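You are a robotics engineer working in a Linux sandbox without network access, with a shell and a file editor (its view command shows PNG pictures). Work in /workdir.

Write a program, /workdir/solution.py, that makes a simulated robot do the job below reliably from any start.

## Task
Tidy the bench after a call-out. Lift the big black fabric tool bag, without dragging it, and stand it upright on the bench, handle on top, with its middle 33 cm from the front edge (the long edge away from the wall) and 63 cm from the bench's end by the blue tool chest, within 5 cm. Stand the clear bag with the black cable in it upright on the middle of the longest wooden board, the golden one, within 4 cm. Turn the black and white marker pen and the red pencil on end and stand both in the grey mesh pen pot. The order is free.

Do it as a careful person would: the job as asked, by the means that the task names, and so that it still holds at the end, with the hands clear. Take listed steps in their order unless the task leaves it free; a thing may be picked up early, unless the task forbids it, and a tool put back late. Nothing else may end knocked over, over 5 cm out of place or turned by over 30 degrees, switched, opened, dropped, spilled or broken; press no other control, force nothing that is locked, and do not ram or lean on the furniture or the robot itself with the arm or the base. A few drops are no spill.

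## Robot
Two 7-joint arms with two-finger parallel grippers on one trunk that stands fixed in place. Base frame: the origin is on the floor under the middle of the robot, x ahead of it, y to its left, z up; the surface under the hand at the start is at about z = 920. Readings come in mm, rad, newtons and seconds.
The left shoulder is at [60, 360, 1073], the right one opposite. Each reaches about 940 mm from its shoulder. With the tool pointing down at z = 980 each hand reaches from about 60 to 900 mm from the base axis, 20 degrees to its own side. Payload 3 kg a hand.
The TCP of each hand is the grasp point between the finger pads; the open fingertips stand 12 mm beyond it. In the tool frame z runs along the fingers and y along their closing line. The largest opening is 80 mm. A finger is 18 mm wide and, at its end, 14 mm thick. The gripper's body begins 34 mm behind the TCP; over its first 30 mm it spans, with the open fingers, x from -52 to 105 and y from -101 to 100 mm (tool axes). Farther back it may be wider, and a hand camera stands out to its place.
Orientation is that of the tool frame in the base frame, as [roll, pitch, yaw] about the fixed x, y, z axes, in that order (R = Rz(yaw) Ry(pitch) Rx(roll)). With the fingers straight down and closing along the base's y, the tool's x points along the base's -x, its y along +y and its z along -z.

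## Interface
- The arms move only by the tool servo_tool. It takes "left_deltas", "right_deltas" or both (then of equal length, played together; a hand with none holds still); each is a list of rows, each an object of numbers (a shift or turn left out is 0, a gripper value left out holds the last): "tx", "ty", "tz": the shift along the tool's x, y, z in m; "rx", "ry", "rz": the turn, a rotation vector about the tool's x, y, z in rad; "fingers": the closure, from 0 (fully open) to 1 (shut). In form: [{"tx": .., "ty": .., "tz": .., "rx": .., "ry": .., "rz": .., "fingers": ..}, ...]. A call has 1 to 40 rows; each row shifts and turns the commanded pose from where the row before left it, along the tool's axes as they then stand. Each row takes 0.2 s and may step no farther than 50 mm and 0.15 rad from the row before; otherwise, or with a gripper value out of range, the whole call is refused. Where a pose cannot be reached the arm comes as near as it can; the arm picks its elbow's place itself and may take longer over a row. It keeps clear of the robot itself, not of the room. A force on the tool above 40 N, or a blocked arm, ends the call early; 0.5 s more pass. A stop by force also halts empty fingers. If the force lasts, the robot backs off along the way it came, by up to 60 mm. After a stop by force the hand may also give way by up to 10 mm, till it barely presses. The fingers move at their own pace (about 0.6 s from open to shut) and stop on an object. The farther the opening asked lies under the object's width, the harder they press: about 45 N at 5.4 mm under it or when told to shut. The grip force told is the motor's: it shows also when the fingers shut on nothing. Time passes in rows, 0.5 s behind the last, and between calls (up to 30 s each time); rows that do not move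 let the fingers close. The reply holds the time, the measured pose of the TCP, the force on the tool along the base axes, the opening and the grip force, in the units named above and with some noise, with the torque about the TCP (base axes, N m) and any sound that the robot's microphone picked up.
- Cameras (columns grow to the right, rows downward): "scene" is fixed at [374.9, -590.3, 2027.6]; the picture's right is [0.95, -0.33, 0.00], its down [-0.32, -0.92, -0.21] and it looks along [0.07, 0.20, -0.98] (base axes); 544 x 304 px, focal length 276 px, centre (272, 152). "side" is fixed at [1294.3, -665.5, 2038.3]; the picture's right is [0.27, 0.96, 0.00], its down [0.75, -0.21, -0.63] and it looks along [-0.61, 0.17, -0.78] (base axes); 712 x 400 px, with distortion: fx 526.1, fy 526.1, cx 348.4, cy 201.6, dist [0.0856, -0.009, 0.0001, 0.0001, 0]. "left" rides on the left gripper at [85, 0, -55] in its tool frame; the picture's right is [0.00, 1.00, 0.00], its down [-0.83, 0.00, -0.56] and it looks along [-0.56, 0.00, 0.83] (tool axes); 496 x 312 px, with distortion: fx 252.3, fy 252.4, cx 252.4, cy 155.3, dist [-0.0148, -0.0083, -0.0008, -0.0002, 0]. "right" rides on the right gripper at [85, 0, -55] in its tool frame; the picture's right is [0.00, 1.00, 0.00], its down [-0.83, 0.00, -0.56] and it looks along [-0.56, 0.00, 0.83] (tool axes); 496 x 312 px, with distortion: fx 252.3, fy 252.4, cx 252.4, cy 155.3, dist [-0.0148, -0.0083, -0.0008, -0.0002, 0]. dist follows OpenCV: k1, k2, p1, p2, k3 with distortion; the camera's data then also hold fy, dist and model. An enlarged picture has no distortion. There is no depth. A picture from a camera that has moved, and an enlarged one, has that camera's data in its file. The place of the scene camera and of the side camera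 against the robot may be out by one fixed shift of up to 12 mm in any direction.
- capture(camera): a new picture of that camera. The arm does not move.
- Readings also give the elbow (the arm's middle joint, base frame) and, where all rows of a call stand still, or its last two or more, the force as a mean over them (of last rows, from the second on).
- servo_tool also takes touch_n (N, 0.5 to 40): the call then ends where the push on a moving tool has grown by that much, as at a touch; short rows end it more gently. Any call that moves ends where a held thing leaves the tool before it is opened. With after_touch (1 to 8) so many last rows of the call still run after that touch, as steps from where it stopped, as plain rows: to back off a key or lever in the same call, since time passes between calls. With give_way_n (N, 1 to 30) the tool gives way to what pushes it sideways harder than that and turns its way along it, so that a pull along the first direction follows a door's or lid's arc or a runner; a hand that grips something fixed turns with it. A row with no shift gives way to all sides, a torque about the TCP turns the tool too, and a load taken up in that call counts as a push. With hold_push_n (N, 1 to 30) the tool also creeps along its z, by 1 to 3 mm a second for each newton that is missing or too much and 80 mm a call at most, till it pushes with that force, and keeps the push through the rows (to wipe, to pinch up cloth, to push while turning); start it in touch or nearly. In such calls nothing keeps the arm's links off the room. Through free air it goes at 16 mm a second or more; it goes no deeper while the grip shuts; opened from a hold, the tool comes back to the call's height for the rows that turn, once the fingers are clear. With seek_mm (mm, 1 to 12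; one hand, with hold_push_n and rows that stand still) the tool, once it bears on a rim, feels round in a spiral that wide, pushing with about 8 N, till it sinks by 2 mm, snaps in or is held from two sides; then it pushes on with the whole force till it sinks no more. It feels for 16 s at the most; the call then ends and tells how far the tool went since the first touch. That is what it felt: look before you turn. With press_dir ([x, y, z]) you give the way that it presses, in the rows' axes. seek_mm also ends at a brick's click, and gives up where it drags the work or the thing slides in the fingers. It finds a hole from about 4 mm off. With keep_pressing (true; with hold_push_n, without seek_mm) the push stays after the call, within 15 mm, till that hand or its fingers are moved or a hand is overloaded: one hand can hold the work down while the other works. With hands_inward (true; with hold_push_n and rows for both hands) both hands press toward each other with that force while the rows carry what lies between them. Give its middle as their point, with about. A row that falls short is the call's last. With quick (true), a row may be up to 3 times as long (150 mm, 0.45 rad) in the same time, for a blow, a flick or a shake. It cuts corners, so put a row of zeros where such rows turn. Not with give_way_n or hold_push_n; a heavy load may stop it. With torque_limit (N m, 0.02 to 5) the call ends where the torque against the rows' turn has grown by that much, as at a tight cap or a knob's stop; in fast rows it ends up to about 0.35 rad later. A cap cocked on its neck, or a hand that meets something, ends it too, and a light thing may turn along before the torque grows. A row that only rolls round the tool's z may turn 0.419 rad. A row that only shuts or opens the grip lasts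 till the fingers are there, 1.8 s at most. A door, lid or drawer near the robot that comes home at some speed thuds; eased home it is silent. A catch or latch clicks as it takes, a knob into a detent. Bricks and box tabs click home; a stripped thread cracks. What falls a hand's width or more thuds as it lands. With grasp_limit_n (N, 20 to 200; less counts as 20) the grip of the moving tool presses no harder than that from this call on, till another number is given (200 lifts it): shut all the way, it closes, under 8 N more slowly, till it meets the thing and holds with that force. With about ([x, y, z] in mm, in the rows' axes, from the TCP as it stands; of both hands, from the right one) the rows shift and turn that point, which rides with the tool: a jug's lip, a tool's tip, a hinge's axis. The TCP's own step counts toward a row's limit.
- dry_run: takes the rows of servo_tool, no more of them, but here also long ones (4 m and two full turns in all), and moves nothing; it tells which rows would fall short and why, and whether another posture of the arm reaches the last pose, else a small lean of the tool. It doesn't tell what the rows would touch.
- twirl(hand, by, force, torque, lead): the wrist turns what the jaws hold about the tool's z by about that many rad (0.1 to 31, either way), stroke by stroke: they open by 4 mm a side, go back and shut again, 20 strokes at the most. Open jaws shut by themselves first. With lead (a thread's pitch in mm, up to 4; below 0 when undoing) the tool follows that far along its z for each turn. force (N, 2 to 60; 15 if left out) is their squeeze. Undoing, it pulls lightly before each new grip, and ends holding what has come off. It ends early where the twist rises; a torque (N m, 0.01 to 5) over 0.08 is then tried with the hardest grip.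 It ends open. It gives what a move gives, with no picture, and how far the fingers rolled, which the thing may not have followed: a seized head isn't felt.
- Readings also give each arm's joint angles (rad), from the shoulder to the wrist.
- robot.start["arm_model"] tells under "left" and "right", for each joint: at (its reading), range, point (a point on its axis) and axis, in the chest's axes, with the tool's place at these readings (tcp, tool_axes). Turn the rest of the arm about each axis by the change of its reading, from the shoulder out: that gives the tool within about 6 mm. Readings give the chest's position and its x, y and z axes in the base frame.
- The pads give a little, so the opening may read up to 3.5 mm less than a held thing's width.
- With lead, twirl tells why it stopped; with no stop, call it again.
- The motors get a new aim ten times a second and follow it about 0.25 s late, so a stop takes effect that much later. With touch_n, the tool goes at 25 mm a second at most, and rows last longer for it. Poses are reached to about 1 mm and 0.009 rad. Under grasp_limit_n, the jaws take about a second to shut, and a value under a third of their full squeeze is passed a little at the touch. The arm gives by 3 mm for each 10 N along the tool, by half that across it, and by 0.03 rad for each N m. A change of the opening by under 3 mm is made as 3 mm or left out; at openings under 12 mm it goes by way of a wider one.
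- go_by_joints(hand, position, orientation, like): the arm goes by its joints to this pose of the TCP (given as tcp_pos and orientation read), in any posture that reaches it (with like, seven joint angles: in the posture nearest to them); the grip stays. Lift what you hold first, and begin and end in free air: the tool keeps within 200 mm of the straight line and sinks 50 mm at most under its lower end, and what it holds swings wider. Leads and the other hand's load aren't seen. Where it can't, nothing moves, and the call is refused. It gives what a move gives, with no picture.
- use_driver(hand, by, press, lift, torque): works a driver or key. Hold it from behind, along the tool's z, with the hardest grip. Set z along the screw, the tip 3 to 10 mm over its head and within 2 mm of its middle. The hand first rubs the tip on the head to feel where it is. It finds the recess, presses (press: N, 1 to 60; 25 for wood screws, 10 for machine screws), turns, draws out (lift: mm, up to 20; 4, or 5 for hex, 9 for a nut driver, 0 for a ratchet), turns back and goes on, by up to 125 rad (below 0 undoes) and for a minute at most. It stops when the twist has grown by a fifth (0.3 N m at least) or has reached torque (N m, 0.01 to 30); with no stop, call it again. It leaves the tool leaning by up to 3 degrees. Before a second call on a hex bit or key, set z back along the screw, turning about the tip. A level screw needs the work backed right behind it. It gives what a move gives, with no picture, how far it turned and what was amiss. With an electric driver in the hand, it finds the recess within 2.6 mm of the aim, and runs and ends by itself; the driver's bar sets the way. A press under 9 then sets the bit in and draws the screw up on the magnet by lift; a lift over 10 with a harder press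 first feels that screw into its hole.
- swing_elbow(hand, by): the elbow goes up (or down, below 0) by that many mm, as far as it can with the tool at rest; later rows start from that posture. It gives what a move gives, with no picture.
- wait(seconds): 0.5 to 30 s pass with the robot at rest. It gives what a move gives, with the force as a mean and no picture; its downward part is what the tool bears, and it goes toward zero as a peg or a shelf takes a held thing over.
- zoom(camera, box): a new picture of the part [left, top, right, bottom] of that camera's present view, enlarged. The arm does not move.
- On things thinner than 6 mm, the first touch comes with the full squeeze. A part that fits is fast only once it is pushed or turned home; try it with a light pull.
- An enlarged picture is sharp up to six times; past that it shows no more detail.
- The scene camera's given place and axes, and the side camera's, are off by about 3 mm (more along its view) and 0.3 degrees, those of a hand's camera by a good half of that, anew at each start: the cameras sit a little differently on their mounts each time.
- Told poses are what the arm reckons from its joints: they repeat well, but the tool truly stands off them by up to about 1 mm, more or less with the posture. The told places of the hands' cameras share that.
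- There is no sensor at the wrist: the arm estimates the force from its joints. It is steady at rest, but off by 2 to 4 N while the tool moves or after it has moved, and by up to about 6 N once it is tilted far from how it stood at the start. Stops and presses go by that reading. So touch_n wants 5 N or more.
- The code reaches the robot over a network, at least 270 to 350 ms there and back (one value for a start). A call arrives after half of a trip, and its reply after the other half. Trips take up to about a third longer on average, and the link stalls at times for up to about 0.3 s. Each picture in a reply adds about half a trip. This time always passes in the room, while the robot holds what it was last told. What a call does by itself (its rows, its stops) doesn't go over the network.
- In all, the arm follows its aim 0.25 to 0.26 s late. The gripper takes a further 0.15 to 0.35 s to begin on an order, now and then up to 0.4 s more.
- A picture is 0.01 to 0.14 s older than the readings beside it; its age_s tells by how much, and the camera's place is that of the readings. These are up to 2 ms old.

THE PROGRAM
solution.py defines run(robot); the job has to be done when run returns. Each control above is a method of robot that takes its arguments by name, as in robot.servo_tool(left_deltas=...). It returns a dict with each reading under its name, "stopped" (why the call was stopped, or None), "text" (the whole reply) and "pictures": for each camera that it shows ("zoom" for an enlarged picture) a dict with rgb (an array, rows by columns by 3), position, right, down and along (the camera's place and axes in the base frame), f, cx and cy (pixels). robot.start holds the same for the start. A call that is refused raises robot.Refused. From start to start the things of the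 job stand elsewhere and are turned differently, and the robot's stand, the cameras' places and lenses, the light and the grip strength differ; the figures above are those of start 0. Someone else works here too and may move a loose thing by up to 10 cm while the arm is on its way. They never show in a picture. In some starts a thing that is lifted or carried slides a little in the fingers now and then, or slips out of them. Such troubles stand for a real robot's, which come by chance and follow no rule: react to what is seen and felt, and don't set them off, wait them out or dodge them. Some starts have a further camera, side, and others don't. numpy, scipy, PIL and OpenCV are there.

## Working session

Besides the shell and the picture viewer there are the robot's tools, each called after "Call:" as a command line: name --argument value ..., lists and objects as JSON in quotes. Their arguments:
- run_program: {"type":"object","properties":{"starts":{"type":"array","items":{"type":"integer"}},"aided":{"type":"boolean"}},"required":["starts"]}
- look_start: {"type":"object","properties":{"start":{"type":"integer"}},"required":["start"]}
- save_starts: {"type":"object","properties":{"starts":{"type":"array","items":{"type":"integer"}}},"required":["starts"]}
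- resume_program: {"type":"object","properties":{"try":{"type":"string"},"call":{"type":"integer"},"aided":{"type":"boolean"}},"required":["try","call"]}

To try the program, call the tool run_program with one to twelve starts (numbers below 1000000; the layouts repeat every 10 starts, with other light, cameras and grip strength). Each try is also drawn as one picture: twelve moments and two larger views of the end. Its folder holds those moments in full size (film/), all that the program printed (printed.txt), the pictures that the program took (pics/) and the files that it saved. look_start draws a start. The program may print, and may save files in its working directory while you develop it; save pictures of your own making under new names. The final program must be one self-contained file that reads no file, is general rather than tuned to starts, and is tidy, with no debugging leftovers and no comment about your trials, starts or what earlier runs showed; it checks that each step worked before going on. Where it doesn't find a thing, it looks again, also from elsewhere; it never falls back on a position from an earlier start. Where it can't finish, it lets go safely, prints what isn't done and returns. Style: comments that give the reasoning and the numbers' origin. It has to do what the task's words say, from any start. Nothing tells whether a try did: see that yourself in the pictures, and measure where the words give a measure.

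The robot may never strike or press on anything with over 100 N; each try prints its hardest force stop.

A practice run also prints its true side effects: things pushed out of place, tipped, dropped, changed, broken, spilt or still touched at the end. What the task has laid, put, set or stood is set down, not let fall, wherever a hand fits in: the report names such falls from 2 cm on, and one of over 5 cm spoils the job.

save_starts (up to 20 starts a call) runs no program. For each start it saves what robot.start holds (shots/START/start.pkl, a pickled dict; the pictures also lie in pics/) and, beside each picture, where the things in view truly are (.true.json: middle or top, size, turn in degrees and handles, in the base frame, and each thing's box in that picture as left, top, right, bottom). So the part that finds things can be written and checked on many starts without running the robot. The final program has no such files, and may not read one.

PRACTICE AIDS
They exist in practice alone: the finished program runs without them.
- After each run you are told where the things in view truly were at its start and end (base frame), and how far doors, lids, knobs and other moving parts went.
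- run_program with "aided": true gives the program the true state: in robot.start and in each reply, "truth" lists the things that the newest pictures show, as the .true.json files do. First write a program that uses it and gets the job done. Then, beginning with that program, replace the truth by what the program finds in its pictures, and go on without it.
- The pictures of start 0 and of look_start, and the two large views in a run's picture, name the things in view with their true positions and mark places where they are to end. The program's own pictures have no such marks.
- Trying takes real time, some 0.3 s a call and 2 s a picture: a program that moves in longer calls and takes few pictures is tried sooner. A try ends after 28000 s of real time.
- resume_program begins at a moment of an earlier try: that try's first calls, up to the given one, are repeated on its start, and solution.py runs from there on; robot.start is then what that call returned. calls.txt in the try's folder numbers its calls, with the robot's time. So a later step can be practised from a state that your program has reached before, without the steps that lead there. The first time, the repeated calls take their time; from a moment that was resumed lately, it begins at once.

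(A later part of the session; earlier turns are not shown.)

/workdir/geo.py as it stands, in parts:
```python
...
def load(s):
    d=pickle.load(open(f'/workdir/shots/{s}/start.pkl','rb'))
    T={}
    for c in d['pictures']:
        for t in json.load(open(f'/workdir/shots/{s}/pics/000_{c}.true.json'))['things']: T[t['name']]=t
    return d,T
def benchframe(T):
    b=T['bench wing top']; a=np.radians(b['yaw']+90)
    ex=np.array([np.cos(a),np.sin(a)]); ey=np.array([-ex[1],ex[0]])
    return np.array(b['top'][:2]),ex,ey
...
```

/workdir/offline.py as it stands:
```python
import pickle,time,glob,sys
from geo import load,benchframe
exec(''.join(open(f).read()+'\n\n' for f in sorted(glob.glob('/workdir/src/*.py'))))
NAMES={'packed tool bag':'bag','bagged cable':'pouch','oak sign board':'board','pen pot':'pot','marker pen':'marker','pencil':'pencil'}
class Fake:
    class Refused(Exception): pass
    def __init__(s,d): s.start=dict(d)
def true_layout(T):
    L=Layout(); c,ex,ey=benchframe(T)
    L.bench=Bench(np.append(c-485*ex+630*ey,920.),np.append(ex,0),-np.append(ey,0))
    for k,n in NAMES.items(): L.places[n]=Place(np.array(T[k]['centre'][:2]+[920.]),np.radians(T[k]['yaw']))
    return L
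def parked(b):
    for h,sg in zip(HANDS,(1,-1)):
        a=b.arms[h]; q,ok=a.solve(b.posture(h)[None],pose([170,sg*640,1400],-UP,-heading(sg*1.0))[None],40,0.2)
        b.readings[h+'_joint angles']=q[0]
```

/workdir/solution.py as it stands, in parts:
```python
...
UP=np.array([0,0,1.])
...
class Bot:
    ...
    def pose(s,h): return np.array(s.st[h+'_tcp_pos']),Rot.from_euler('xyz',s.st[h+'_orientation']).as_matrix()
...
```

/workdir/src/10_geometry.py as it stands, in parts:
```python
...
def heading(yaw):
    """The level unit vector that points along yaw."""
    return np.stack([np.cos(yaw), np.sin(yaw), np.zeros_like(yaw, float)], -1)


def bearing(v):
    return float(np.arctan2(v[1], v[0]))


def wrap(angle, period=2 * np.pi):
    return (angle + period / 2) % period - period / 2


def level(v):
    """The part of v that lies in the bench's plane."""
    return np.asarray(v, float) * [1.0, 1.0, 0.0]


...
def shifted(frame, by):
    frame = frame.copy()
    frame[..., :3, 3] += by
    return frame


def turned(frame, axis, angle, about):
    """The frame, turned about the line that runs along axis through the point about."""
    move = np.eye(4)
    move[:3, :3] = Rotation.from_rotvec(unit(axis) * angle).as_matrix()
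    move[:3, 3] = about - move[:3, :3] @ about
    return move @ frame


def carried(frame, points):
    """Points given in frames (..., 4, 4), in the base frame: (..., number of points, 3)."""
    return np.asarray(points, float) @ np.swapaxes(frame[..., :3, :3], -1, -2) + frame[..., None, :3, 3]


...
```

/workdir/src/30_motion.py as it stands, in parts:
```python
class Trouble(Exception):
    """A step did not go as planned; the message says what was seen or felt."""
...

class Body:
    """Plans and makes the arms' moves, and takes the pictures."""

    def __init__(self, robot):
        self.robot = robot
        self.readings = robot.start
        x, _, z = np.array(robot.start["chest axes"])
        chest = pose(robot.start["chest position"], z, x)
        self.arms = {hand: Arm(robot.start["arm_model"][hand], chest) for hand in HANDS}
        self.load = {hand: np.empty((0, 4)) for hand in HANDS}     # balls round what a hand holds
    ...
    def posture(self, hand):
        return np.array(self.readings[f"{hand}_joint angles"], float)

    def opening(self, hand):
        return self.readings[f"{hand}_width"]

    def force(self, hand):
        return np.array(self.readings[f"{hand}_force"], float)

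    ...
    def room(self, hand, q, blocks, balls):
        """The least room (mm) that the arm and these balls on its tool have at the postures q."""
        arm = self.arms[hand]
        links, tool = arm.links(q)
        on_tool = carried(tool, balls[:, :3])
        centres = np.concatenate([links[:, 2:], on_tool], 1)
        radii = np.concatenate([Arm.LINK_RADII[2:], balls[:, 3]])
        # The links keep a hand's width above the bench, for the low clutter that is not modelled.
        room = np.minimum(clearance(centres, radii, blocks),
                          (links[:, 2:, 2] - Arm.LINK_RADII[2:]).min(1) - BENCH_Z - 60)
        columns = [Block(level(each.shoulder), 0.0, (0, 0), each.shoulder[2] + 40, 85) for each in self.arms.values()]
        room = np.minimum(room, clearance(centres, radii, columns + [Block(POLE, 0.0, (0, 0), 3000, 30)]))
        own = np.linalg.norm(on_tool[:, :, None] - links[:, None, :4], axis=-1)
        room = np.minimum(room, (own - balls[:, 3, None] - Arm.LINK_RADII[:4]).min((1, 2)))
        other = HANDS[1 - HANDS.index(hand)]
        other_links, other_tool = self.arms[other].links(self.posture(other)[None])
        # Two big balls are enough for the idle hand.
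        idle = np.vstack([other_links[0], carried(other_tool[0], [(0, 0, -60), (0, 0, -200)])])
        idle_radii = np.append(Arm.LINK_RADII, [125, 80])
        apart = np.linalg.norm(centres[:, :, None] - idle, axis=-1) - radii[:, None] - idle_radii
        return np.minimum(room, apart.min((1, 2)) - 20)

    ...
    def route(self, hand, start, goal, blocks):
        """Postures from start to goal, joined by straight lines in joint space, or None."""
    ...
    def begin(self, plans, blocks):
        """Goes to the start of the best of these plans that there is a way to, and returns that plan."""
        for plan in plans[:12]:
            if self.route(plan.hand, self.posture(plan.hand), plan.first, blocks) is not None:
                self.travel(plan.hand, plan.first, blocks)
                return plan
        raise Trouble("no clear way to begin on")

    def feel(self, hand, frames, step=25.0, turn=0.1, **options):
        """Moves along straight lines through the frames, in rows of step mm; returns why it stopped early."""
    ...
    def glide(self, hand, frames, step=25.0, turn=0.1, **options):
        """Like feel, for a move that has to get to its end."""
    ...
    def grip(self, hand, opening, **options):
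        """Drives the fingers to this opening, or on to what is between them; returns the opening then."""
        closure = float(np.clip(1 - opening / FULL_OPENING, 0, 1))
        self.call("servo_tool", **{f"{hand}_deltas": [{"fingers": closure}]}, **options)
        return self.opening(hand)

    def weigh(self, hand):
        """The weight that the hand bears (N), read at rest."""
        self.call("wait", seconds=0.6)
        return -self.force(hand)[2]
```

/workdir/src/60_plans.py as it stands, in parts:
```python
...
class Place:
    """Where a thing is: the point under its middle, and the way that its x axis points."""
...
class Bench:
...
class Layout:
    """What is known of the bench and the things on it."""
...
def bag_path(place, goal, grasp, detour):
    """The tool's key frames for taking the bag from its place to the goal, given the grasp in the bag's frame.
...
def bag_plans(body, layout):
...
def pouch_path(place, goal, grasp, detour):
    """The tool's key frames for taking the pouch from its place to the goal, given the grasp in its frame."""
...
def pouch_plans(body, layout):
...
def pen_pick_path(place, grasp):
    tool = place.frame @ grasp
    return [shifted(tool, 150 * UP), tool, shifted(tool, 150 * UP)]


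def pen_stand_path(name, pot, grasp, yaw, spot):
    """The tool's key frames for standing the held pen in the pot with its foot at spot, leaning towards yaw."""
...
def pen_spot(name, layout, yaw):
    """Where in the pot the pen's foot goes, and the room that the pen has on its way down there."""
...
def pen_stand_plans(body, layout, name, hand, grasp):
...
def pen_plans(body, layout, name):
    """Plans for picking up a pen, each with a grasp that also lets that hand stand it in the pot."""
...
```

View /workdir/start0/pics/000_scene.png

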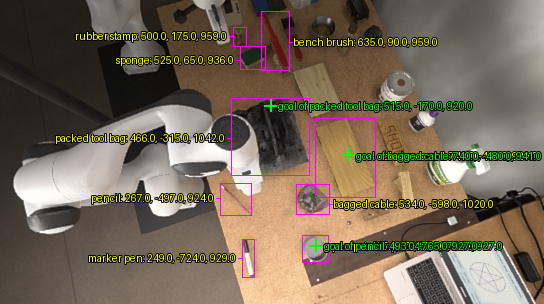

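View /workdir/start0/pics/000_side.png

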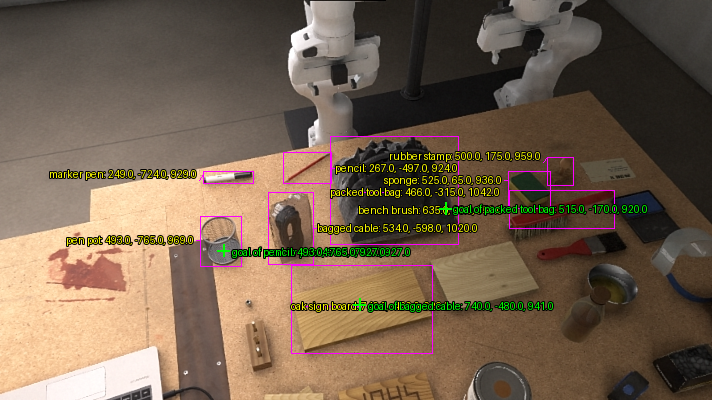

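```bash
cd /workdir; cat solution.py; ls runs; ls runs/*|head -60; python -c "
from offline import *
for s in range(10):
    d,T=load(s); c,ex,ey=benchframe(T)
    o=[]
    for k,n in NAMES.items():
        v=np.array(T[k]['centre'][:2]); o.append('%s(%d,%d,%d)'%(n,v[0],v[1],T[k]['yaw']))
    print(s,'benchyaw',round(np.degrees(bearing(ex))),'rob',(-c@ex).round(),(-c@ey).round(),*o, list(d['pictures']))
"
```

```text
import numpy as np, cv2, pickle, time
from scipy.spatial.transform import Rotation as Rot
UP=np.array([0,0,1.])
def unit(v): v=np.asarray(v,float); return v/np.linalg.norm(v)
def rot(axis,a): return Rot.from_rotvec(unit(axis)*a).as_matrix()
def tool(z,x):
    z=unit(z); x=unit(np.asarray(x,float)-z*(z@np.asarray(x,float))); return np.column_stack([x,np.cross(z,x),z])
def lookpose(cam,target,down):
    al=unit(np.asarray(target,float)-cam); dn=unit(np.asarray(down,float)-al*(al@np.asarray(down,float)))
    s,c=0.5615,0.8275
    x=-s*al-c*dn; z=c*al-s*dn
    R=tool(z,x); return np.asarray(cam,float)-R@np.array([85,0,-55.]),R
class Bot:
    def __init__(s,robot): s.r=robot; s.st=robot.start; s.n=0
    def pose(s,h): return np.array(s.st[h+'_tcp_pos']),Rot.from_euler('xyz',s.st[h+'_orientation']).as_matrix()
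    def take(s,rep):
        if h_ok(rep): s.st=rep
        return rep
    def rows(s,p0,R0,p1,R1,step,turn):
        w=Rot.from_matrix(R0.T@R1).as_rotvec(); n=int(max(1,np.ceil(np.linalg.norm(p1-p0)/step),np.ceil(np.linalg.norm(w)/turn)))
        rows=[]; R=R0; dR=Rot.from_rotvec(w/n).as_matrix()
        for i in range(n):
            t=R.T@(p1-p0)/n/1000; rows.append(dict(tx=t[0],ty=t[1],tz=t[2],rx=w[0]/n,ry=w[1]/n,rz=w[2]/n)); R=R@dR
        return rows
    def move(s,h,p,R=None,step=40,turn=0.12,fingers=None,**kw):
        p0,R0=s.pose(h); R=R0 if R is None else R
        rows=s.rows(p0,R0,np.asarray(p,float),R,step,turn)
        if fingers is not None: rows[0]['fingers']=fingers
        for i in range(0,len(rows),40):
            rep=s.take(s.r.servo_tool(**{h+'_deltas':rows[i:i+40]},**kw))
            if rep['stopped']: print('STOP',rep['stopped']); break
        e=s.pose(h)[0]-p
        print('move',h,np.round(p),'err',np.round(e,1),'rot',round(np.linalg.norm(Rot.from_matrix(s.pose(h)[1].T@R).as_rotvec()),3),'F',s.st[h+'_force'],'T',s.st[h+'_wrist_torque'],'w',s.st[h+'_width'],'t',s.st['t'],list(rep.get('pictures',{})))
        return rep
    def grip(s,h,f,**kw):
        rep=s.take(s.r.servo_tool(**{h+'_deltas':[dict(fingers=f)]},**kw)); print('grip',f,s.st[h+'_width'],s.st[h+'_gripper_force'],s.st[h+'_force'],s.st['t']); return rep
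    def joints(s,h,p,R,like=None):
        kw={} if like is None else dict(like=list(like))
        rep=s.take(s.r.go_by_joints(hand=h,position=[float(v) for v in p],orientation=[float(v) for v in Rot.from_matrix(R).as_euler('xyz')],**kw))
        print('joints',h,np.round(p),np.round(s.pose(h)[0]-p,1),rep['stopped'],s.st[h+'_joint angles'],s.st['t']); return rep
def h_ok(rep): return 'left_tcp_pos' in rep
def truth(rep): 
    t=rep['truth']; t=t['things'] if isinstance(t,dict) else t
    return {k['name']:k for k in t}
def show(b,n):
    t=truth(b.st).get(n); print('   ',n,t and (t['centre'],t['yaw'],t['tilt'],t['foot_top_z']))
def run(robot):
    b=Bot(robot); T=truth(robot.start)
    cab=np.array(T['bagged cable']['centre'])
    b.move('left',[300,500,1400])
    b.move('right',[500,-598,1300])
    a=np.radians(T['bagged cable']['yaw']); ex=np.array([np.cos(a),np.sin(a),0]); ey=np.cross(UP,ex)
    R=tool(-UP,ex*-1)
    b.joints('right',cab+[0,0,180],R)
    for x,z,phi in ((0,190,0),(0,172,0),(35,175,0),(-35,175,0),(-32,180,45),(-35,120,70)):
        t=truth(b.st)['bagged cable']; cab=np.array(t['centre']);a=np.radians(t['yaw']); ex=np.array([np.cos(a),np.sin(a),0]); ey=np.cross(UP,ex)
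        if phi==70: continue
        R=rot(ey,-np.radians(phi))@tool(-UP,ex*-1)
        H=cab*[1,1,0]+x*ex+[0,0,920+z]
        print('--',x,z,phi)
        b.move('right',H-R[:,2]*60+[0,0,10*(phi>0)],R,fingers=0)
        b.move('right',H,R,touch_n=6)
        b.grip('right',1.0); show(b,'bagged cable')
        if x<=0 and z<185:
            b.move('right',H+[0,0,30],R,step=10); 
            r=robot.wait(seconds=4); b.take(r); print(r['right_force'],r['right_wrist_torque'],r['right_width'],r['right_gripper_force']);show(b,'bagged cable')
            b.move('right',H+[0,0,-6],R,touch_n=5); show(b,'bagged cable')
        b.grip('right',0.0); show(b,'bagged cable')
        b.move('right',H-R[:,2]*60,R)
    b.move('right',b.pose('right')[0]+[0,0,100])
    pot=np.array(T['pen pot']['centre'])*[1,1,0]
    for name,L,rad,sg,off in (('marker pen',135,9,1,0),):
        t=T[name]; a=np.radians(t['yaw']); d=sg*np.array([np.cos(a),np.sin(a),0]); th=np.radians(35)
        G=np.array(t['centre'])-d*(L/2-22)
        R=tool(-UP*np.cos(th)+d*np.sin(th),d)
        H=G*[1,1,0]+[0,0,920+16]
        b.joints('right',H+[0,0,200],R); robot.capture(camera='right')
        b.move('right',H+[0,0,60],R,fingers=0.5); robot.capture(camera='right')
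        b.move('right',H+[0,0,-5],R,touch_n=6)
        b.move('right',b.pose('right')[0]+[0,0,1.5],R); robot.capture(camera='right')
        b.grip('right',1.0); show(b,name)
        p,R=b.pose('right'); foot=R.T@(np.array(t['centre'])+d*L/2-p); ax=R.T@d
        b.move('right',H+[0,0,200],R,step=25); show(b,name); robot.capture(camera='right')
        f=unit([0.3,-1,0]); lam=np.radians(10); e=th+lam
        R2=tool(f*np.cos(e)-UP*np.sin(e),-UP); F=pot-8*f+[0,0,927]
        b.move('right',F-R2@foot+[0,0,130],R2,step=25,turn=0.1); show(b,name); robot.capture(camera='right')
        b.move('right',F-R2@foot+[0,0,50],R2,step=25); show(b,name); robot.capture(camera='right')
        b.move('right',F-R2@foot+[0,0,-6],R2,touch_n=5); show(b,name); robot.capture(camera='right'); robot.zoom(camera='scene',box=[270,215,360,275])
        b.grip('right',0.5); show(b,name)
        b.move('right',b.pose('right')[0]-R2[:,2]*80,R2,step=20); show(b,name);robot.capture(camera='right')
        b.move('right',b.pose('right')[0]+[0,0,100],tool(-UP,-f)); show(b,name); show(b,'pen pot');robot.capture(camera='right')
002_start0
003_start0
004_start0
005_start0
runs/002_start0:
bagviews.pkl
calls.txt
film
film.png
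pics
printed.txt
solution.py

runs/003_start0:
calls.txt
film
film.png
pics
printed.txt
solution.py

runs/004_start0:
calls.txt
film
film.png
hand.pkl
pics
printed.txt
solution.py

runs/005_start0:
calls.txt
film
film.png
pics
printed.txt
solution.py
0 benchyaw 0 rob -670.0 170.0 bag(466,-315,-93) pouch(534,-598,-64) board(740,-480,-90) pot(493,-765,-49) marker(249,-724,84) pencil(267,-497,-64) ['scene', 'right', 'left', 'side']
1 benchyaw 0 rob -720.0 -480.0 bag(496,348,-93) pouch(621,71,-178) board(790,170,-90) pot(443,98,-4) marker(405,-65,-10) pencil(301,418,72) ['scene', 'right', 'left', 'side']
2 benchyaw 45 rob -920.0 -180.0 bag(489,489,-45) pouch(615,311,-82) board(792,608,-45) pot(694,157,106) marker(526,173,-61) pencil(395,294,-82) ['scene', 'right', 'left', 'side']
3 benchyaw 0 rob -820.0 -680.0 bag(633,507,179) pouch(700,294,179) board(890,370,-90) pot(503,193,-90) marker(379,126,-143) pencil(365,440,67) ['scene', 'right', 'left', 'side']
4 benchyaw 0 rob -820.0 -480.0 bag(626,311,-86) pouch(549,-110,-3) board(806,55,-6) pot(456,67,-107) marker(386,-67,-78) pencil(390,238,-124) ['scene', 'right', 'left', 'side']
5 benchyaw 0 rob -770.0 -230.0 bag(541,50,-90) pouch(631,-308,2) board(840,-80,-90) pot(526,-169,142) marker(358,-84,67) pencil(371,242,179) ['scene', 'right', 'left', 'side']
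6 benchyaw 0 rob -720.0 -380.0 bag(502,156,-94) pouch(597,-109,-104) board(834,100,-84) pot(358,-103,146) marker(283,-219,-22) pencil(307,189,70) ['scene', 'right', 'left', 'side']
7 benchyaw 0 rob -670.0 70.0 bag(513,-290,-86) pouch(570,-584,-161) board(740,-380,-90) pot(224,-559,155) marker(234,-655,7) pencil(308,-414,-121) ['scene', 'right', 'left', 'side']
8 benchyaw 0 rob -820.0 -280.0 bag(647,162,-94) pouch(595,-314,-129) board(890,-30,-90) pot(583,-57,43) marker(406,-163,166) pencil(390,307,-129) ['scene', 'right', 'left', 'side']
9 benchyaw 0 rob -720.0 -280.0 bag(508,127,87) pouch(607,-282,119) board(778,-40,-101) pot(414,-148,116) marker(275,-254,134) pencil(276,-6,-58) ['scene', 'right', 'left', 'side']
```

```bash
cd /workdir; df -h . | tail -1; ls runs/005_start0/pics | head; head -30 runs/005_start0/calls.txt; cat runs/005_start0/pics/$(ls runs/005_start0/pics | grep json | head -1); python -c "
from geo import *
d,T=load(0)
for k,v in T.items(): print(v)
print(d.keys()); print({k:(v if k!='rgb' else v.shape) for k,v in d['pictures']['left'].items()})
"
```

```text
/dev/vda        252G  1.6G   80G   2% /
000_left.json
000_left.png
000_right.json
000_right.png
000_scene.json
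000_scene.png
000_side.json
000_side.png
052_right.json
052_right.png
1 3.5 s servo_tool
2 5.6 s servo_tool
3 8.2 s go_by_joints
4 9.3 s servo_tool
5 12.6 s servo_tool
6 14.6 s servo_tool
7 15.9 s servo_tool
8 17.2 s servo_tool
9 18.3 s servo_tool
10 21.5 s servo_tool
11 23.6 s servo_tool
12 25.0 s servo_tool
13 30.1 s wait
14 32.6 s servo_tool
15 34.1 s servo_tool
16 35.5 s servo_tool
17 36.8 s servo_tool
18 40.0 s servo_tool
19 42.0 s servo_tool
20 43.5 s servo_tool
21 44.9 s servo_tool
22 46.3 s servo_tool
23 49.5 s servo_tool
24 51.5 s servo_tool
25 53.0 s servo_tool
26 57.9 s wait
27 59.3 s servo_tool
28 60.7 s servo_tool
29 61.9 s servo_tool
30 66.6 s servo_tool
{"position": [325.1, -16.3, 1364.0], "right": [-0.0002, 1.0, -0.0012], "down": [0.8274, 0.0009, 0.5615], "along": [0.5615, -0.0009, -0.8274], "f": 252.3, "cx": 252.4, "cy": 155.3, "fy": 252.4, "dist": [-0.0148, -0.0083, -0.0008, -0.0002, 0], "model": "radial", "age_s": 0.023}{'name': 'packed tool bag', 'centre': [466.0, -315.0, 1042.0], 'size': [270.0, 257.0, 245.0], 'yaw': -93.0, 'tilt': 0, 'foot_top_z': [920.0, 1165.0], 'box': [330, 136, 458, 244]}
{'name': 'bench wing top', 'top': [670.0, -170.0, 920.0], 'size': [1200.0, 900.0], 'yaw': -90.0}
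{'name': 'bagged cable', 'centre': [534.0, -598.0, 1020.0], 'size': [104.0, 84.0, 200.0], 'yaw': -64.0, 'tilt': 0, 'foot_top_z': [920.0, 1120.0], 'box': [268, 192, 313, 264]}
{'name': 'oak sign board', 'centre': [740.0, -480.0, 929.0], 'size': [300.0, 140.0, 18.0], 'yaw': -90.0, 'tilt': 0, 'foot_top_z': [920.0, 938.0], 'box': [291, 265, 432, 353]}
{'name': 'marker pen', 'centre': [249.0, -724.0, 929.0], 'size': [135.0, 20.0, 18.0], 'yaw': 84.0, 'tilt': 0, 'foot_top_z': [920.0, 938.0], 'box': [203, 171, 253, 183]}
{'name': 'pen pot', 'centre': [493.0, -765.0, 969.0], 'size': [80.0, 80.0, 98.0], 'yaw': -49.0, 'tilt': 0, 'foot_top_z': [920.0, 1018.0], 'box': [200, 216, 241, 266]}
{'name': 'pencil', 'centre': [267.0, -497.0, 924.0], 'size': [172.0, 8.0, 8.0], 'yaw': -64.0, 'tilt': 0, 'foot_top_z': [920.0, 928.0], 'box': [283, 152, 331, 183]}
{'name': 'sponge', 'centre': [525.0, 65.0, 936.0], 'corners': [[575.0, 44.0, 949.0], [563.0, 103.0, 923.0], [475.0, 86.0, 923.0], [487.0, 27.0, 937.0]], 'top_z': 952.0, 'box': [508, 171, 550, 208]}
{'name': 'bench brush', 'centre': [635.0, 90.0, 959.0], 'size': [284.0, 36.0, 78.0], 'yaw': -88.0, 'tilt': 0, 'foot_top_z': [920.0, 998.0], 'handles': [[632.0, 174.0, 983.0]], 'box': [509, 190, 614, 228]}
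{'name': 'rubber stamp', 'centre': [500.0, 175.0, 959.0], 'size': [62.0, 30.0, 78.0], 'yaw': -78.0, 'tilt': 0, 'foot_top_z': [920.0, 998.0], 'box': [547, 157, 573, 185]}
dict_keys(['stopped', 'text', 't', 'left_tcp_pos', 'left_orientation', 'left_force', 'left_wrist_torque', 'left_width', 'left_gripper_force', 'left_joint angles', 'left_elbow', 'right_tcp_pos', 'right_orientation', 'right_force', 'right_wrist_torque', 'right_width', 'right_gripper_force', 'right_joint angles', 'right_elbow', 'chest position', 'chest axes', 'pictures', 'arm_model'])
{'position': array([ 325.1,  -16.3, 1364. ]), 'right': array([-2.0e-04,  1.0e+00, -1.2e-03]), 'down': array([0.8274, 0.0009, 0.5615]), 'along': array([ 0.5615, -0.0009, -0.8274]), 'f': 252.3, 'cx': 252.4, 'cy': 155.3, 'fy': 252.4, 'dist': array([-0.0148, -0.0083, -0.0008, -0.0002,  0.    ]), 'model': 'radial', 'age_s': 0.023, 'rgb': (312, 496, 3)}
```

```bash
cd /workdir; mkdir -p dev; cat > src/65_views.py <<'EOF'
def camera_pose(target, side, tilt, distance, spin=0.0):
    """The tool's frame when its camera looks at the target from the bearing side, tilt off the vertical.

    With no spin the fingers point as steeply down as they can; spin turns the picture about its middle.
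    """
    along = -np.cos(tilt) * UP - np.sin(tilt) * heading(side)
    down = np.sin(tilt) * UP - np.cos(tilt) * heading(side)
    frame = pose(np.zeros(3), np.cos(CAMERA_SLANT) * along - np.sin(CAMERA_SLANT) * down, -along)
    frame = turned(frame, along, spin, np.zeros(3))
    return shifted(frame, target - distance * along - frame[:3, :3] @ CAMERA_IN_TOOL)


def view_plans(body, layout, hands, target, sides, tilt, distance):
    """Plans for looking at the target from one of the sides, given as (cost, bearing)."""
    options = [(cost + abs(spin) / 15 + steeper / 2, [camera_pose(target, side, tilt - steeper, distance, spin)], side)
               for (cost, side), spin, steeper in product(sides, np.radians([0, 60, -60, 120, -120, 180]), (0, 0.25))]
    blocks = layout.blocks(floor=150)
    for block in blocks:
        block.top += 20
    return sorted((plan for hand in hands for plan in body.plans(hand, options, blocks, FULL_OPENING)),
                  key=lambda plan: -plan.merit)


def fan_plans(body, hand, outward):
    """Plans for an overview from 530 mm above the bench, turned outward from straight ahead by this angle."""
    yaw = outward if hand == "left" else -outward
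    target = level(body.arms[hand].shoulder) + 560 * heading(yaw) + BENCH_Z * UP
    options = [(0.0, [camera_pose(target, yaw + np.pi, np.radians(24), 580)], None)]
    return body.plans(hand, options, [], FULL_OPENING)
EOF
cat > src/70_job.py <<'EOF'
class Job:
    """The four steps, each of which may be tried again from whatever state it finds."""

    def __init__(self, robot):
        self.body, self.layout = Body(robot), Layout()
        self.eyes = Eyes(self.body, self.layout)

    def hover(self, name, planner, floor):
        """Goes to the best plan's first frame over a thing, till the thing is still where that plan has it."""
        for _ in range(4):
            plans = planner()
            if not plans:
                raise Trouble(f"no way to handle the {name} was found")
            self.eyes.park(other_hand(plans[0].hand))
            plan = self.body.begin([each for each in plans if each.hand == plans[0].hand], self.layout.blocks(floor=floor))
            if self.eyes.glance(plan.hand, name):
                return plan
        raise Trouble(f"the {name} does not stay in its place")

    def move_bag(self):
        body, layout = self.body, self.layout
        self.eyes.inspect("bag")
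        plan = self.hover("bag", lambda: bag_plans(body, layout), 150)
        hand, (goal, grasp, detour) = plan.hand, plan.detail
        place = layout.places["bag"]
        goal = Place(goal.foot, place.yaw + wrap(goal.yaw - place.yaw, 4 * np.pi))
        hover, hold, *lifting, midway, over, tipped, half, flat, away = bag_path(place, goal, grasp, detour)[0]
        body.grip(hand, BAG_OPENING)
        body.glide(hand, [hover, shifted(hold, -30 * hold[:3, 2])])
        body.glide(hand, [hold], step=4, touch_n=10)
        width = body.grip(hand, 0, grasp_limit_n=200)
        print("handle", width)
        if abs(width - HANDLE_THICKNESS) > 5:
            raise Trouble(f"the fingers shut to {width:.0f} mm, which is not the handle")
        tare = body.weigh(hand)
        body.glide(hand, lifting, step=8, turn=0.035)
        print("weight", body.weigh(hand), tare, body.opening(hand))
        body.glide(hand, [midway, over], step=12, turn=0.05)
        print("weight", body.weigh(hand), tare, body.opening(hand))
        body.glide(hand, [tipped, half, flat], step=5, turn=0.03)
        print("weight", body.weigh(hand), tare, body.opening(hand))
        body.grip(hand, BAG_OPENING)
        layout.places["bag"] = goal
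        body.glide(hand, [away], step=15)

    def move_pouch(self):
        body, layout = self.body, self.layout
        self.eyes.inspect("pouch")
        plan = self.hover("pouch", lambda: pouch_plans(body, layout), 120)
        hand, (goal, grasp, detour) = plan.hand, plan.detail
        place = layout.places["pouch"]
        goal = Place(goal.foot, place.yaw + wrap(goal.yaw - place.yaw))
        hover, near, hold, lifted, midway, over, down, away = pouch_path(place, goal, grasp, detour)[0]
        body.grip(hand, FULL_OPENING)
        body.glide(hand, [near])
        self.eyes.snap(hand, "pouch near")
        body.glide(hand, [hold], step=4, touch_n=6)
        width = body.grip(hand, 0, grasp_limit_n=200)
        print("pouch", width)
        if not 50 < width < 77:
            raise Trouble(f"the fingers shut to {width:.0f} mm, which is not the pouch")
        self.eyes.snap(hand, "pouch gripped")
        body.glide(hand, [lifted], step=8)
        self.eyes.snap(hand, "pouch lifted")
        body.glide(hand, [midway, over], step=15, turn=0.06)
        self.eyes.snap(hand, "pouch over")
        print("pouch", body.opening(hand))
        print(body.feel(hand, [shifted(down, -6 * UP)], step=1.5, touch_n=5), body.frame(hand)[2, 3] - down[2, 3], body.force(hand))
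        body.grip(hand, FULL_OPENING)
        layout.places["pouch"] = goal
        body.glide(hand, [away], step=12)
        self.eyes.snap(hand, "pouch left")

    def pot_pen(self, name):
        body, layout = self.body, self.layout
        self.eyes.inspect("pot")
        plan = self.hover(name, lambda: pen_plans(body, layout, name), 100)
        hand, (end, grasp) = plan.hand, plan.detail
        lying = layout.places[name]
        hover, hold, lifted = pen_pick_path(Place(lying.foot, lying.yaw + end * np.pi), grasp)
        body.grip(hand, PEN_OPENING[name])
        body.glide(hand, [hover, shifted(hold, 35 * UP)])
        self.eyes.snap(hand, name + " near")
        print(body.feel(hand, [hold], step=2.5, touch_n=8), body.frame(hand)[2, 3] - hold[2, 3], body.force(hand))
        width = body.grip(hand, 0, grasp_limit_n=200)
        print(name, width)
        if abs(width - 2 * PENS[name][1] + 1.5) > 3.5:
            raise Trouble(f"the fingers shut to {width:.0f} mm, which is not the {name}")
        body.glide(hand, [lifted], step=15)
        del layout.places[name]
        self.eyes.snap(hand, name + " lifted")
        length, radius = PENS[name]
        in_tool = np.linalg.inv(grasp)
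        body.load[hand] = np.column_stack([carried(in_tool, [(x, 0, radius) for x in np.linspace(-length / 2, length / 2, 6)]),
                                           np.full(6, radius + 5)])
        for _ in range(4):
            plan = body.begin(pen_stand_plans(body, layout, name, hand, grasp), layout.blocks(floor=60))
            if self.eyes.glance(hand, "pot"):
                break
        yaw = plan.detail[0]
        look, above, inside, away, up = pen_stand_path(name, layout.places["pot"], grasp, yaw, pen_spot(name, layout, yaw)[0])
        body.glide(hand, [above])
        self.eyes.snap(hand, name + " above")
        body.glide(hand, [shifted(inside, 60 * UP)], step=5, touch_n=6)
        self.eyes.snap(hand, name + " half in")
        body.glide(hand, [shifted(inside, 12 * UP)], step=5, touch_n=6)
        print(body.feel(hand, [shifted(inside, -5 * UP)], step=1.5, touch_n=5), body.frame(hand)[2, 3] - inside[2, 3], body.force(hand))
        self.eyes.snap(hand, name + " in")
        body.grip(hand, PEN_OPENING[name])
        body.load[hand] = np.empty((0, 4))
        pen = body.frame(hand) @ in_tool
        layout.potted[name] = tuple(carried(pen, [(length / 2, 0, radius), (-length / 2, 0, radius)]))
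        body.glide(hand, [away, up], step=15)
        self.eyes.inspect("potted")

    def let_go(self):
        for hand in HANDS:
            frame = self.body.frame(hand)
            self.body.load[hand] = np.empty((0, 4))
            if frame[2, 3] < BENCH_Z + 350:
                self.body.grip(hand, FULL_OPENING)
                self.body.feel(hand, [shifted(frame, 100 * UP)])

    def run(self):
        self.eyes.survey()
        for step in (self.move_bag, self.move_pouch, lambda: self.pot_pen("marker"), lambda: self.pot_pen("pencil")):
            for attempt in range(3):
                try:
                    step()
                    break
                except Trouble as trouble:
                    print("TROUBLE", trouble)
                    for hand in HANDS:
                        self.eyes.snap(hand, "trouble")
                    self.let_go()
                    self.eyes.survey()
        self.eyes.survey()


def run(robot):
    Job(robot).run()
EOF
cat > dev/eyes_truth.py <<'EOF'
class Eyes:
    def __init__(self, body, layout):
        self.body, self.layout = body, layout
        self.parked = {}

    def snap(self, camera, tag):
        self.body.robot.tag = tag
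        return self.body.robot.capture(camera=camera)

    def true(self, name):
        t = self.body.robot.T[name]
        return Place(np.array(t['centre'][:2] + [920.]), np.radians(t['yaw']))

    def sync(self, name):
        old = self.layout.places.get(name); new = self.true(name)
        self.layout.places[name] = new
        if old is None: return False
        new.yaw = old.yaw + wrap(new.yaw - old.yaw)
        return gap(old.foot, new.foot) < 15 and abs(new.yaw - old.yaw) < 0.15

    def blocks(self):
        return self.layout.blocks(floor=150 if self.layout.places else 280)

    def park(self, hand):
        plans = fan_plans(self.body, hand, np.radians(75))
        if np.linalg.norm((self.body.frame(hand) - plans[0].frames[0])[:3, 3]) > 10:
            self.body.begin(plans, self.blocks())
        if self.body.opening(hand) < 75: self.body.grip(hand, 80)

    def survey(self):
        for hand in sorted(HANDS, key=lambda h: -abs(self.body.frame(h)[1, 3])): self.park(hand)
        for c in ('scene', 'side'):
            if c in self.body.robot.start['pictures']:
                p = self.snap(c, 'survey')['pictures'][c]; h, w = p['rgb'].shape[:2]
                if c == 'scene':
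                    for i, j in product((0, 1), (0, 1)):
                        self.body.robot.zoom(camera=c, box=[i * w // 2, j * h // 2, (i + 1) * w // 2, (j + 1) * h // 2])
        for hand in HANDS:
            self.snap(hand, 'survey')
            for a in (25, -25):
                self.body.begin(fan_plans(self.body, hand, np.radians(a)), self.blocks())
                self.snap(hand, 'survey')
            self.park(hand)
        b = self.body.robot.T['bench wing top']; a = np.radians(b['yaw'] + 90); ex = heading(a); ey = np.cross(UP, ex)
        self.layout.bench = Bench(np.array(b['top']) - 485 * ex + 630 * ey, ex, -ey)
        for n in ('bag', 'pouch', 'board', 'pot', 'marker', 'pencil'):
            if n not in self.layout.potted: self.sync(n)

    def glance(self, hand, name):
        self.snap(hand, 'glance ' + name)
        return self.sync(name)

    def inspect(self, name):
        body, layout = self.body, self.layout
        if name == 'pot': return self.sync('pot')
        place = layout.places['pot' if name == 'potted' else name]
        height, tilt, distance, count = dict(bag=(170, 50, 380, 3), pouch=(110, 40, 300, 2), potted=(70, 30, 300, 2))[name]
        sides = [place.yaw + k * np.pi / 2 for k in range(4)] if name == 'bag' else list(np.radians(np.arange(0, 360, 30)))
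        for k in range(count):
            plans = view_plans(body, layout, HANDS, place.foot + height * UP, [(0.0, s) for s in sides], np.radians(tilt), distance)
            if not plans: break
            self.park(other_hand(plans[0].hand))
            plan = body.begin([p for p in plans if p.hand == plans[0].hand], self.blocks())
            self.snap(plan.hand, 'inspect ' + name)
            sides = [s for s in sides if abs(wrap(s - plan.detail)) > 1.2]
        if name != 'potted': self.sync(name)
        else:
            for n in layout.potted: print('potted', n, body.robot.T[n])
EOF
cat > dev/wrap.py <<'EOF'
import pickle, time, traceback
_NAMES={'packed tool bag':'bag','bagged cable':'pouch','oak sign board':'board','pen pot':'pot','marker pen':'marker','pencil':'pencil'}
class Spy:
    """Dev only: logs truth changes and picture metadata."""
    def __init__(s, robot):
        s.r=robot; s.start=robot.start; s.Refused=robot.Refused; s.T={}; s.n=0; s.tag='start'; s.pics=[]; s.rd=robot.start; s.calls=[]; s.last={}
        s.note(robot.start,'start')
    def note(s, rep, what):
        t=rep.get('truth') or []; t=t['things'] if isinstance(t,dict) else t
        for k in t: s.T[_NAMES.get(k['name'],k['name'])]=k
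        if 'left_tcp_pos' in rep: s.rd=rep
        for n,k in s.T.items():
            if 'centre' not in k: continue
            v=np.array(k['centre']); o=s.last.get(n)
            if o is not None and (np.linalg.norm(v-o[0])>4 or abs(k.get('tilt',0)-o[2])>4):
                d=min(np.linalg.norm(np.array(s.rd[h+'_tcp_pos'])-v) for h in HANDS)
                held=any(s.rd[h+'_gripper_force']>5 and s.rd[h+'_width']>2 and np.linalg.norm(np.array(s.rd[h+'_tcp_pos'])-v)<160 for h in HANDS)
                if not held: print(f"  ~ call {s.n} {what}: {n} moved {np.round(v-o[0])} to {k['centre']} yaw {o[1]}->{k.get('yaw')} tilt {k.get('tilt')} hand dist {d:.0f} t={s.rd['t']}")
            s.last[n]=(v,k.get('yaw'),k.get('tilt',0))
        rd={k:v for k,v in s.rd.items() if k not in('pictures','truth','text','arm_model')}
        s.calls.append((s.n,what,rep.get('stopped'),rd,dict(s.T)))
        for c,p in (rep.get('pictures') or {}).items():
            s.pics.append(dict(call=s.n,camera=c,tag=s.tag,meta={k:v for k,v in p.items() if k!='rgb'},png=cv2.imencode('.png',p['rgb'])[1],truth=dict(s.T),readings=rd))
        if rep.get('stopped'): print(f"  ! call {s.n} {what} stopped: {rep['stopped']}")
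        txt=rep.get('text','')
        for w in ('thud','sound','click','heard'):
            if w in txt.lower() and what!='start': print(f"  ! call {s.n} text:",[l for l in txt.split('\n') if w in l.lower()]); break
    def __getattr__(s, name):
        f=getattr(s.r,name)
        def g(**kw):
            rep=f(**kw); s.n+=1; s.note(rep,name+(' '+kw['camera'] if 'camera' in kw else '')); return rep
        return g
_run=run
def run(robot):
    spy=Spy(robot); t0=time.time()
    try: _run(spy)
    except Exception: print(traceback.format_exc())
    finally:
        pickle.dump(dict(pics=spy.pics,calls=spy.calls,start={k:v for k,v in robot.start.items() if k not in('pictures',)}),open('log.pkl','wb'))
        T=spy.T
        if 'bench wing top' in T:
            b=T['bench wing top']; ex=heading(np.radians(b['yaw']+90)); g=np.array(b['top'])-155*ex
            print('END bag off',round(gap(T['bag']['centre'],g)),'tilt',T['bag']['tilt'],'| pouch off',round(gap(T['pouch']['centre'],T['board']['centre'])),'tilt',T['pouch']['tilt'],T['pouch']['foot_top_z'],
                  *[f"| {n} off {gap(T[n]['centre'],T['pot']['centre']):.0f} tilt {T[n]['tilt']} z {T[n]['foot_top_z']}" for n in PENS],'| calls',spy.n,'pics',len(spy.pics),'t',spy.rd['t'],'real',round(time.time()-t0))
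EOF
cat > build.py <<'EOF'
"""build.py final | spy | truth"""
import sys,glob
mode=sys.argv[1]; parts=[]
for f in sorted(glob.glob('/workdir/src/*.py')):
    if mode=='truth' and f.split('/')[-1][0] in '45': continue
    if mode=='truth' and '70_job' in f: parts.append(open('/workdir/dev/eyes_truth.py').read())
    if mode=='truth' and '68_' in f: continue
    parts.append(open(f).read())
if mode!='final': parts.append(open('/workdir/dev/wrap.py').read())
text='\n\n\n'.join(p.strip('\n') for p in parts)+'\n'
text=text.replace('Rotation\n\n\nHANDS','Rotation\n\nHANDS')
open('/workdir/solution.py','w').write(text); compile(text,'solution.py','exec'); print(len(text.split('\n')),'lines')
EOF
python - <<'EOF'
import re
p='/workdir/src/30_motion.py'; s=open(p).read()
s=s.replace('''class Body:
''','''def other_hand(hand):
    return HANDS[1 - HANDS.index(hand)]


class Body:
''').replace("other = HANDS[1 - HANDS.index(hand)]\n        other_links","other = other_hand(hand)\n        other_links")
open(p,'w').write(s)
EOF
python build.py truth; cat > t8.py <<'EOF'
from offline import *
for s in range(10):
    d,T=load(s); b=Body(Fake(d)); L=true_layout(T)
    o=[]
    for h in sorted(HANDS, key=lambda h: -abs(b.frame(h)[1, 3])):
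        for a in (75,):
            P=fan_plans(b,h,np.radians(a)); r=b.route(h,b.posture(h),P[0].first,Layout().blocks(floor=280)); o.append((h,a,round(P[0].merit,2),r and len(r))); b.readings[h+'_joint angles']=P[0].first
    for h in HANDS:
        for a in (25,-25,75):
            P=fan_plans(b,h,np.radians(a)); r=b.route(h,b.posture(h),P[0].first,Layout().blocks(floor=280)); o.append((h,a,round(P[0].merit,2),r and len(r))); b.readings[h+'_joint angles']=P[0].first
    print(s,o,P[0].frames[0][:3,3].round(),P[0].first.round(2))
EOF
python t8.py
```

```text
1004 lines
0 [('right', 75, np.float64(0.98), 1), ('left', 75, np.float64(0.98), 1), ('left', 25, np.float64(0.99), 1), ('left', -25, np.float64(0.99), 1), ('left', 75, np.float64(0.98), 1), ('right', 25, np.float64(0.99), 1), ('right', -25, np.float64(0.99), 1), ('right', 75, np.float64(0.98), 1)] [ 163. -745. 1381.] [-0.5  -0.29 -0.61  1.47 -0.15  2.08  0.17]
1 [('left', 75, np.float64(0.98), 1), ('right', 75, np.float64(0.98), 1), ('left', 25, np.float64(0.99), 1), ('left', -25, np.float64(0.99), 1), ('left', 75, np.float64(0.98), 1), ('right', 25, np.float64(0.99), 1), ('right', -25, np.float64(0.99), 1), ('right', 75, np.float64(0.98), 1)] [ 163. -744. 1381.] [ 0.01 -0.47 -0.88  1.45 -0.32  2.14  0.37]
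2 [('left', 75, np.float64(0.98), 1), ('right', 75, np.float64(0.98), 1), ('left', 25, np.float64(0.99), 1), ('left', -25, np.float64(0.99), 1), ('left', 75, np.float64(0.98), 1), ('right', 25, np.float64(0.99), 1), ('right', -25, np.float64(0.99), 1), ('right', 75, np.float64(0.98), 1)] [ 163. -745. 1381.] [ 0.09 -0.51 -0.9   1.45 -0.36  2.15  0.41]
3 [('left', 75, np.float64(0.98), 1), ('right', 75, np.float64(0.98), 1), ('left', 25, np.float64(0.99), 1), ('left', -25, np.float64(0.99), 1), ('left', 75, np.float64(0.98), 1), ('right', 25, np.float64(0.99), 1), ('right', -25, np.float64(0.99), 1), ('right', 75, np.float64(0.98), 1)] [ 163. -745. 1381.] [ 0.03 -0.48 -0.89  1.45 -0.33  2.14  0.38]
4 [('left', 75, np.float64(0.98), 1), ('right', 75, np.float64(0.98), 1), ('left', 25, np.float64(0.99), 1), ('left', -25, np.float64(0.99), 1), ('left', 75, np.float64(0.98), 1), ('right', 25, np.float64(0.99), 1), ('right', -25, np.float64(0.99), 1), ('right', 75, np.float64(0.98), 1)] [ 163. -745. 1381.] [ 0.04 -0.49 -0.89  1.45 -0.34  2.14  0.39]
5 [('left', 75, np.float64(0.99), 1), ('right', 75, np.float64(0.98), 1), ('left', 25, np.float64(0.99), 1), ('left', -25, np.float64(0.99), 1), ('left', 75, np.float64(0.98), 1), ('right', 25, np.float64(0.99), 1), ('right', -25, np.float64(0.99), 1), ('right', 75, np.float64(0.98), 1)] [ 163. -745. 1381.] [-0.23 -0.37 -0.78  1.46 -0.23  2.1   0.26]
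6 [('left', 75, np.float64(0.98), 1), ('right', 75, np.float64(0.98), 1), ('left', 25, np.float64(0.99), 1), ('left', -25, np.float64(0.99), 1), ('left', 75, np.float64(0.98), 1), ('right', 25, np.float64(0.99), 1), ('right', -25, np.float64(0.99), 1), ('right', 75, np.float64(0.98), 1)] [ 163. -745. 1381.] [-0.09 -0.42 -0.85  1.46 -0.28  2.12  0.32]
7 [('right', 75, np.float64(0.98), 1), ('left', 75, np.float64(0.98), 1), ('left', 25, np.float64(0.99), 1), ('left', -25, np.float64(0.99), 1), ('left', 75, np.float64(0.98), 1), ('right', 25, np.float64(0.99), 1), ('right', -25, np.float64(0.99), 1), ('right', 75, np.float64(0.98), 1)] [ 163. -745. 1381.] [-0.65 -0.27 -0.51  1.47 -0.11  2.08  0.13]
8 [('left', 75, np.float64(0.98), 1), ('right', 75, np.float64(0.98), 1), ('left', 25, np.float64(0.99), 1), ('left', -25, np.float64(0.99), 1), ('left', 75, np.float64(0.98), 1), ('right', 25, np.float64(0.99), 1), ('right', -25, np.float64(0.99), 1), ('right', 75, np.float64(0.98), 1)] [ 163. -745. 1381.] [-0.01 -0.46 -0.87  1.45 -0.31  2.13  0.36]
9 [('right', 75, np.float64(0.98), 1), ('left', 75, np.float64(0.98), 1), ('left', 25, np.float64(0.99), 1), ('left', -25, np.float64(0.99), 1), ('left', 75, np.float64(0.98), 1), ('right', 25, np.float64(0.99), 1), ('right', -25, np.float64(0.99), 1), ('right', 75, np.float64(0.98), 1)] [ 163. -745. 1381.] [-0.26 -0.36 -0.76  1.46 -0.22  2.1   0.25]
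```

Call:
run_program --starts '[0,1]' --aided true

```text
start 0: the program ran to its end; ended at 3 s after 2 calls; force stops 0; side effects: none; picture: runs/006_start0/film.png
truly, at the start (base frame, mm): packed tool bag middle [466.0, -315.0, 1042.0], turned -93.0 degrees; bench wing top top [670.0, -170.0, 920.0], turned -90.0 degrees; bagged cable middle [534.0, -598.0, 1020.0], turned -64.0 degrees; oak sign board middle [740.0, -480.0, 929.0], turned -90.0 degrees; marker pen middle [249.0, -724.0, 929.0], turned 84.0 degrees; pen pot middle [493.0, -765.0, 969.0], turned -49.0 degrees; pencil middle [267.0, -497.0, 924.0], turned -64.0 degrees; sponge middle [525.0, 65.0, 936.0]; bench brush middle [635.0, 90.0, 959.0], turned -88.0 degrees; rubber stamp middle [500.0, 175.0, 959.0], turned -78.0 degrees
truly, at the end (base frame, mm): packed tool bag middle [466.0, -315.0, 1042.0], turned -93.0 degrees; bench wing top top [670.0, -170.0, 920.0], turned -90.0 degrees; bagged cable middle [534.0, -598.0, 1020.0], turned -64.0 degrees; oak sign board middle [740.0, -480.0, 929.0], turned -90.0 degrees; marker pen middle [249.0, -724.0, 929.0], turned 84.0 degrees; pen pot middle [493.0, -765.0, 969.0], turned -49.0 degrees; pencil middle [267.0, -497.0, 924.0], turned -64.0 degrees; sponge middle [525.0, 65.0, 936.0]; bench brush middle [635.0, 90.0, 959.0], turned -88.0 degrees; rubber stamp middle [500.0, 175.0, 959.0], turned -78.0 degrees
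Traceback (most recent call last):
  File "solution.py", line 995, in run
    try: _run(spy)
         ~~~~^^^^^
  File "solution.py", line 957, in run
    Job(robot).run()
    ~~~~~~~~~~~~~~^^
  File "solution.py", line 941, in run
    self.eyes.survey()
    ~~~~~~~~~~~~~~~~^^
  File "solution.py", line 777, in survey
    for hand in sorted(HANDS, key=lambda h: -abs(self.body.frame(h)[1, 3])): self.park(hand)
                                                                             ~~~~~~~~~^^^^^^
  File "solution.py", line 773, in park
    self.body.begin(plans, self.blocks())
    ~~~~~~~~~~~~~~~^^^^^^^^^^^^^^^^^^^^^^
  File "solution.py", line 390, in begin
    self.travel(plan.hand, plan.first, blocks)
    ~~~~~~~~~~~^^^^^^^^^^^^^^^^^^^^^^^^^^^^^^^
  File "solution.py", line 381, in travel
    stopped = self.call("go_by_joints", hand=hand, position=frame[:3, 3].tolist(), like=q.tolist(),
  File "solution.py", line 368, in call
    raise Trouble(f"{control} was refused: {refusal}") from None
<run_path>.Trouble: go_by_joints was refused: it found no way there; nothing moved

END bag off 153 tilt 0 | pouch off 237 tilt 0 [920.0, 1120.0] | marker off 247 tilt 0 z [920.0, 938.0] | pencil off 351 tilt 0 z [920.0, 928.0] | calls 1 pics 4 t 2.4 real 2

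start 1: the program ran to its end; ended at 338 s after 216 calls; force stops 0; side effects: tool bag tipped; bench brush tipped; tool bag on the floor; bench brush was pushed out of place; tool bag was dropped, not set down; picture: runs/006_start1/film.png
truly, at the start (base frame, mm): packed tool bag middle [496.0, 348.0, 1042.0], turned -93.0 degrees; bench wing top top [720.0, 480.0, 920.0], turned -90.0 degrees; bagged cable middle [621.0, 71.0, 1020.0], turned -178.0 degrees; oak sign board middle [790.0, 170.0, 929.0], turned -90.0 degrees; marker pen middle [405.0, -65.0, 929.0], turned -10.0 degrees; pen pot middle [443.0, 98.0, 969.0], turned -4.0 degrees; pencil middle [301.0, 418.0, 924.0], turned 72.0 degrees
truly, at the end (base frame, mm): bench wing top top [720.0, 480.0, 920.0], turned -90.0 degrees; bagged cable middle [791.0, 170.0, 1038.0], turned -178.0 degrees; oak sign board middle [790.0, 170.0, 929.0], turned -90.0 degrees; marker pen middle [457.0, 106.0, 990.0], turned 15.0 degrees; pen pot middle [443.0, 98.0, 969.0], turned -4.0 degrees; pencil middle [428.0, 91.0, 996.0], turned -175.0 degrees
truly, parts that move: spray bottle trigger turns from 0 (shut) to 20 (open) degrees: -0 at the start, -0 to -0 on the way, -0 at the end
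  ~ call 73 go_by_joints: bag moved [ 4. -5. -3.] to [-503.0, 825.0, 126.0] yaw -85.0->-129.0 tilt 104 hand dist 1424 t=113.3
TROUBLE no way to handle the bag was found
  ~ call 132 servo_tool: pine offcut moved [  0.   0. -18.] to [970.0, -25.0, 929.0] yaw -105.0->-70.0 tilt 0 hand dist 426 t=198.5
pouch 64.9
pouch 64.9
  ! call 141 servo_tool stopped: stopped in row 12 (left hand): the force on the tool changed by as much as was asked; the commanded pose now lies on the row's line, as far along as the tool got
stopped in row 12 (left hand): the force on the tool changed by as much as was asked; the commanded pose now lies on the row's line, as far along as the tool got -0.12048132139148038 [ 2.2 -0.7 -2. ]
None -0.19201245862734595 [ 1.2 -0.2  0.8]
marker 19.4
  ! call 162 servo_tool stopped: stopped in row 9 (left hand): the force on the tool changed by as much as was asked; the commanded pose now lies on the row's line, as far along as the tool got
stopped in row 9 (left hand): the force on the tool changed by as much as was asked; the commanded pose now lies on the row's line, as far along as the tool got 1.5177659349430996 [-0.2 -1.  -0.1]
  ~ call 164 servo_tool: marker moved [12.  4. -2.] to [458.0, 105.0, 990.0] yaw 15.0->16.0 tilt 70 hand dist 51 t=254.1
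potted marker {'name': 'marker pen', 'centre': [458.0, 105.0, 990.0], 'size': [135.0, 20.0, 18.0], 'yaw': 16.0, 'tilt': 70, 'foot_top_z': [923.0, 1056.0]}
None 0.807987541372654 [0.8 0.1 0.2]
pencil 6.1
  ! call 188 servo_tool stopped: stopped in row 11 (left hand): the force on the tool changed by as much as was asked; the commanded pose now lies on the row's line, as far along as the tool got
stopped in row 11 (left hand): the force on the tool changed by as much as was asked; the commanded pose now lies on the row's line, as far along as the tool got -0.19470754375765864 [ 1.8 -1.5  1.9]
  ~ call 190 servo_tool: pencil moved [-18.  17. -13.] to [428.0, 91.0, 996.0] yaw -134.0->-175.0 tilt 88 hand dist 77 t=302.6
potted marker {'name': 'marker pen', 'centre': [457.0, 106.0, 990.0], 'size': [135.0, 20.0, 18.0], 'yaw': 15.0, 'tilt': 69, 'foot_top_z': [923.0, 1056.0]}
potted pencil {'name': 'pencil', 'centre': [428.0, 91.0, 996.0], 'size': [172.0, 8.0, 8.0], 'yaw': -175.0, 'tilt': 88, 'foot_top_z': [923.0, 1069.0]}
END bag off 1122 tilt 104 | pouch off 1 tilt 0 [938.0, 1138.0] | marker off 16 tilt 69 z [923.0, 1056.0] | pencil off 17 tilt 88 z [923.0, 1069.0] | calls 216 pics 103 t 338.0 real 286
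```

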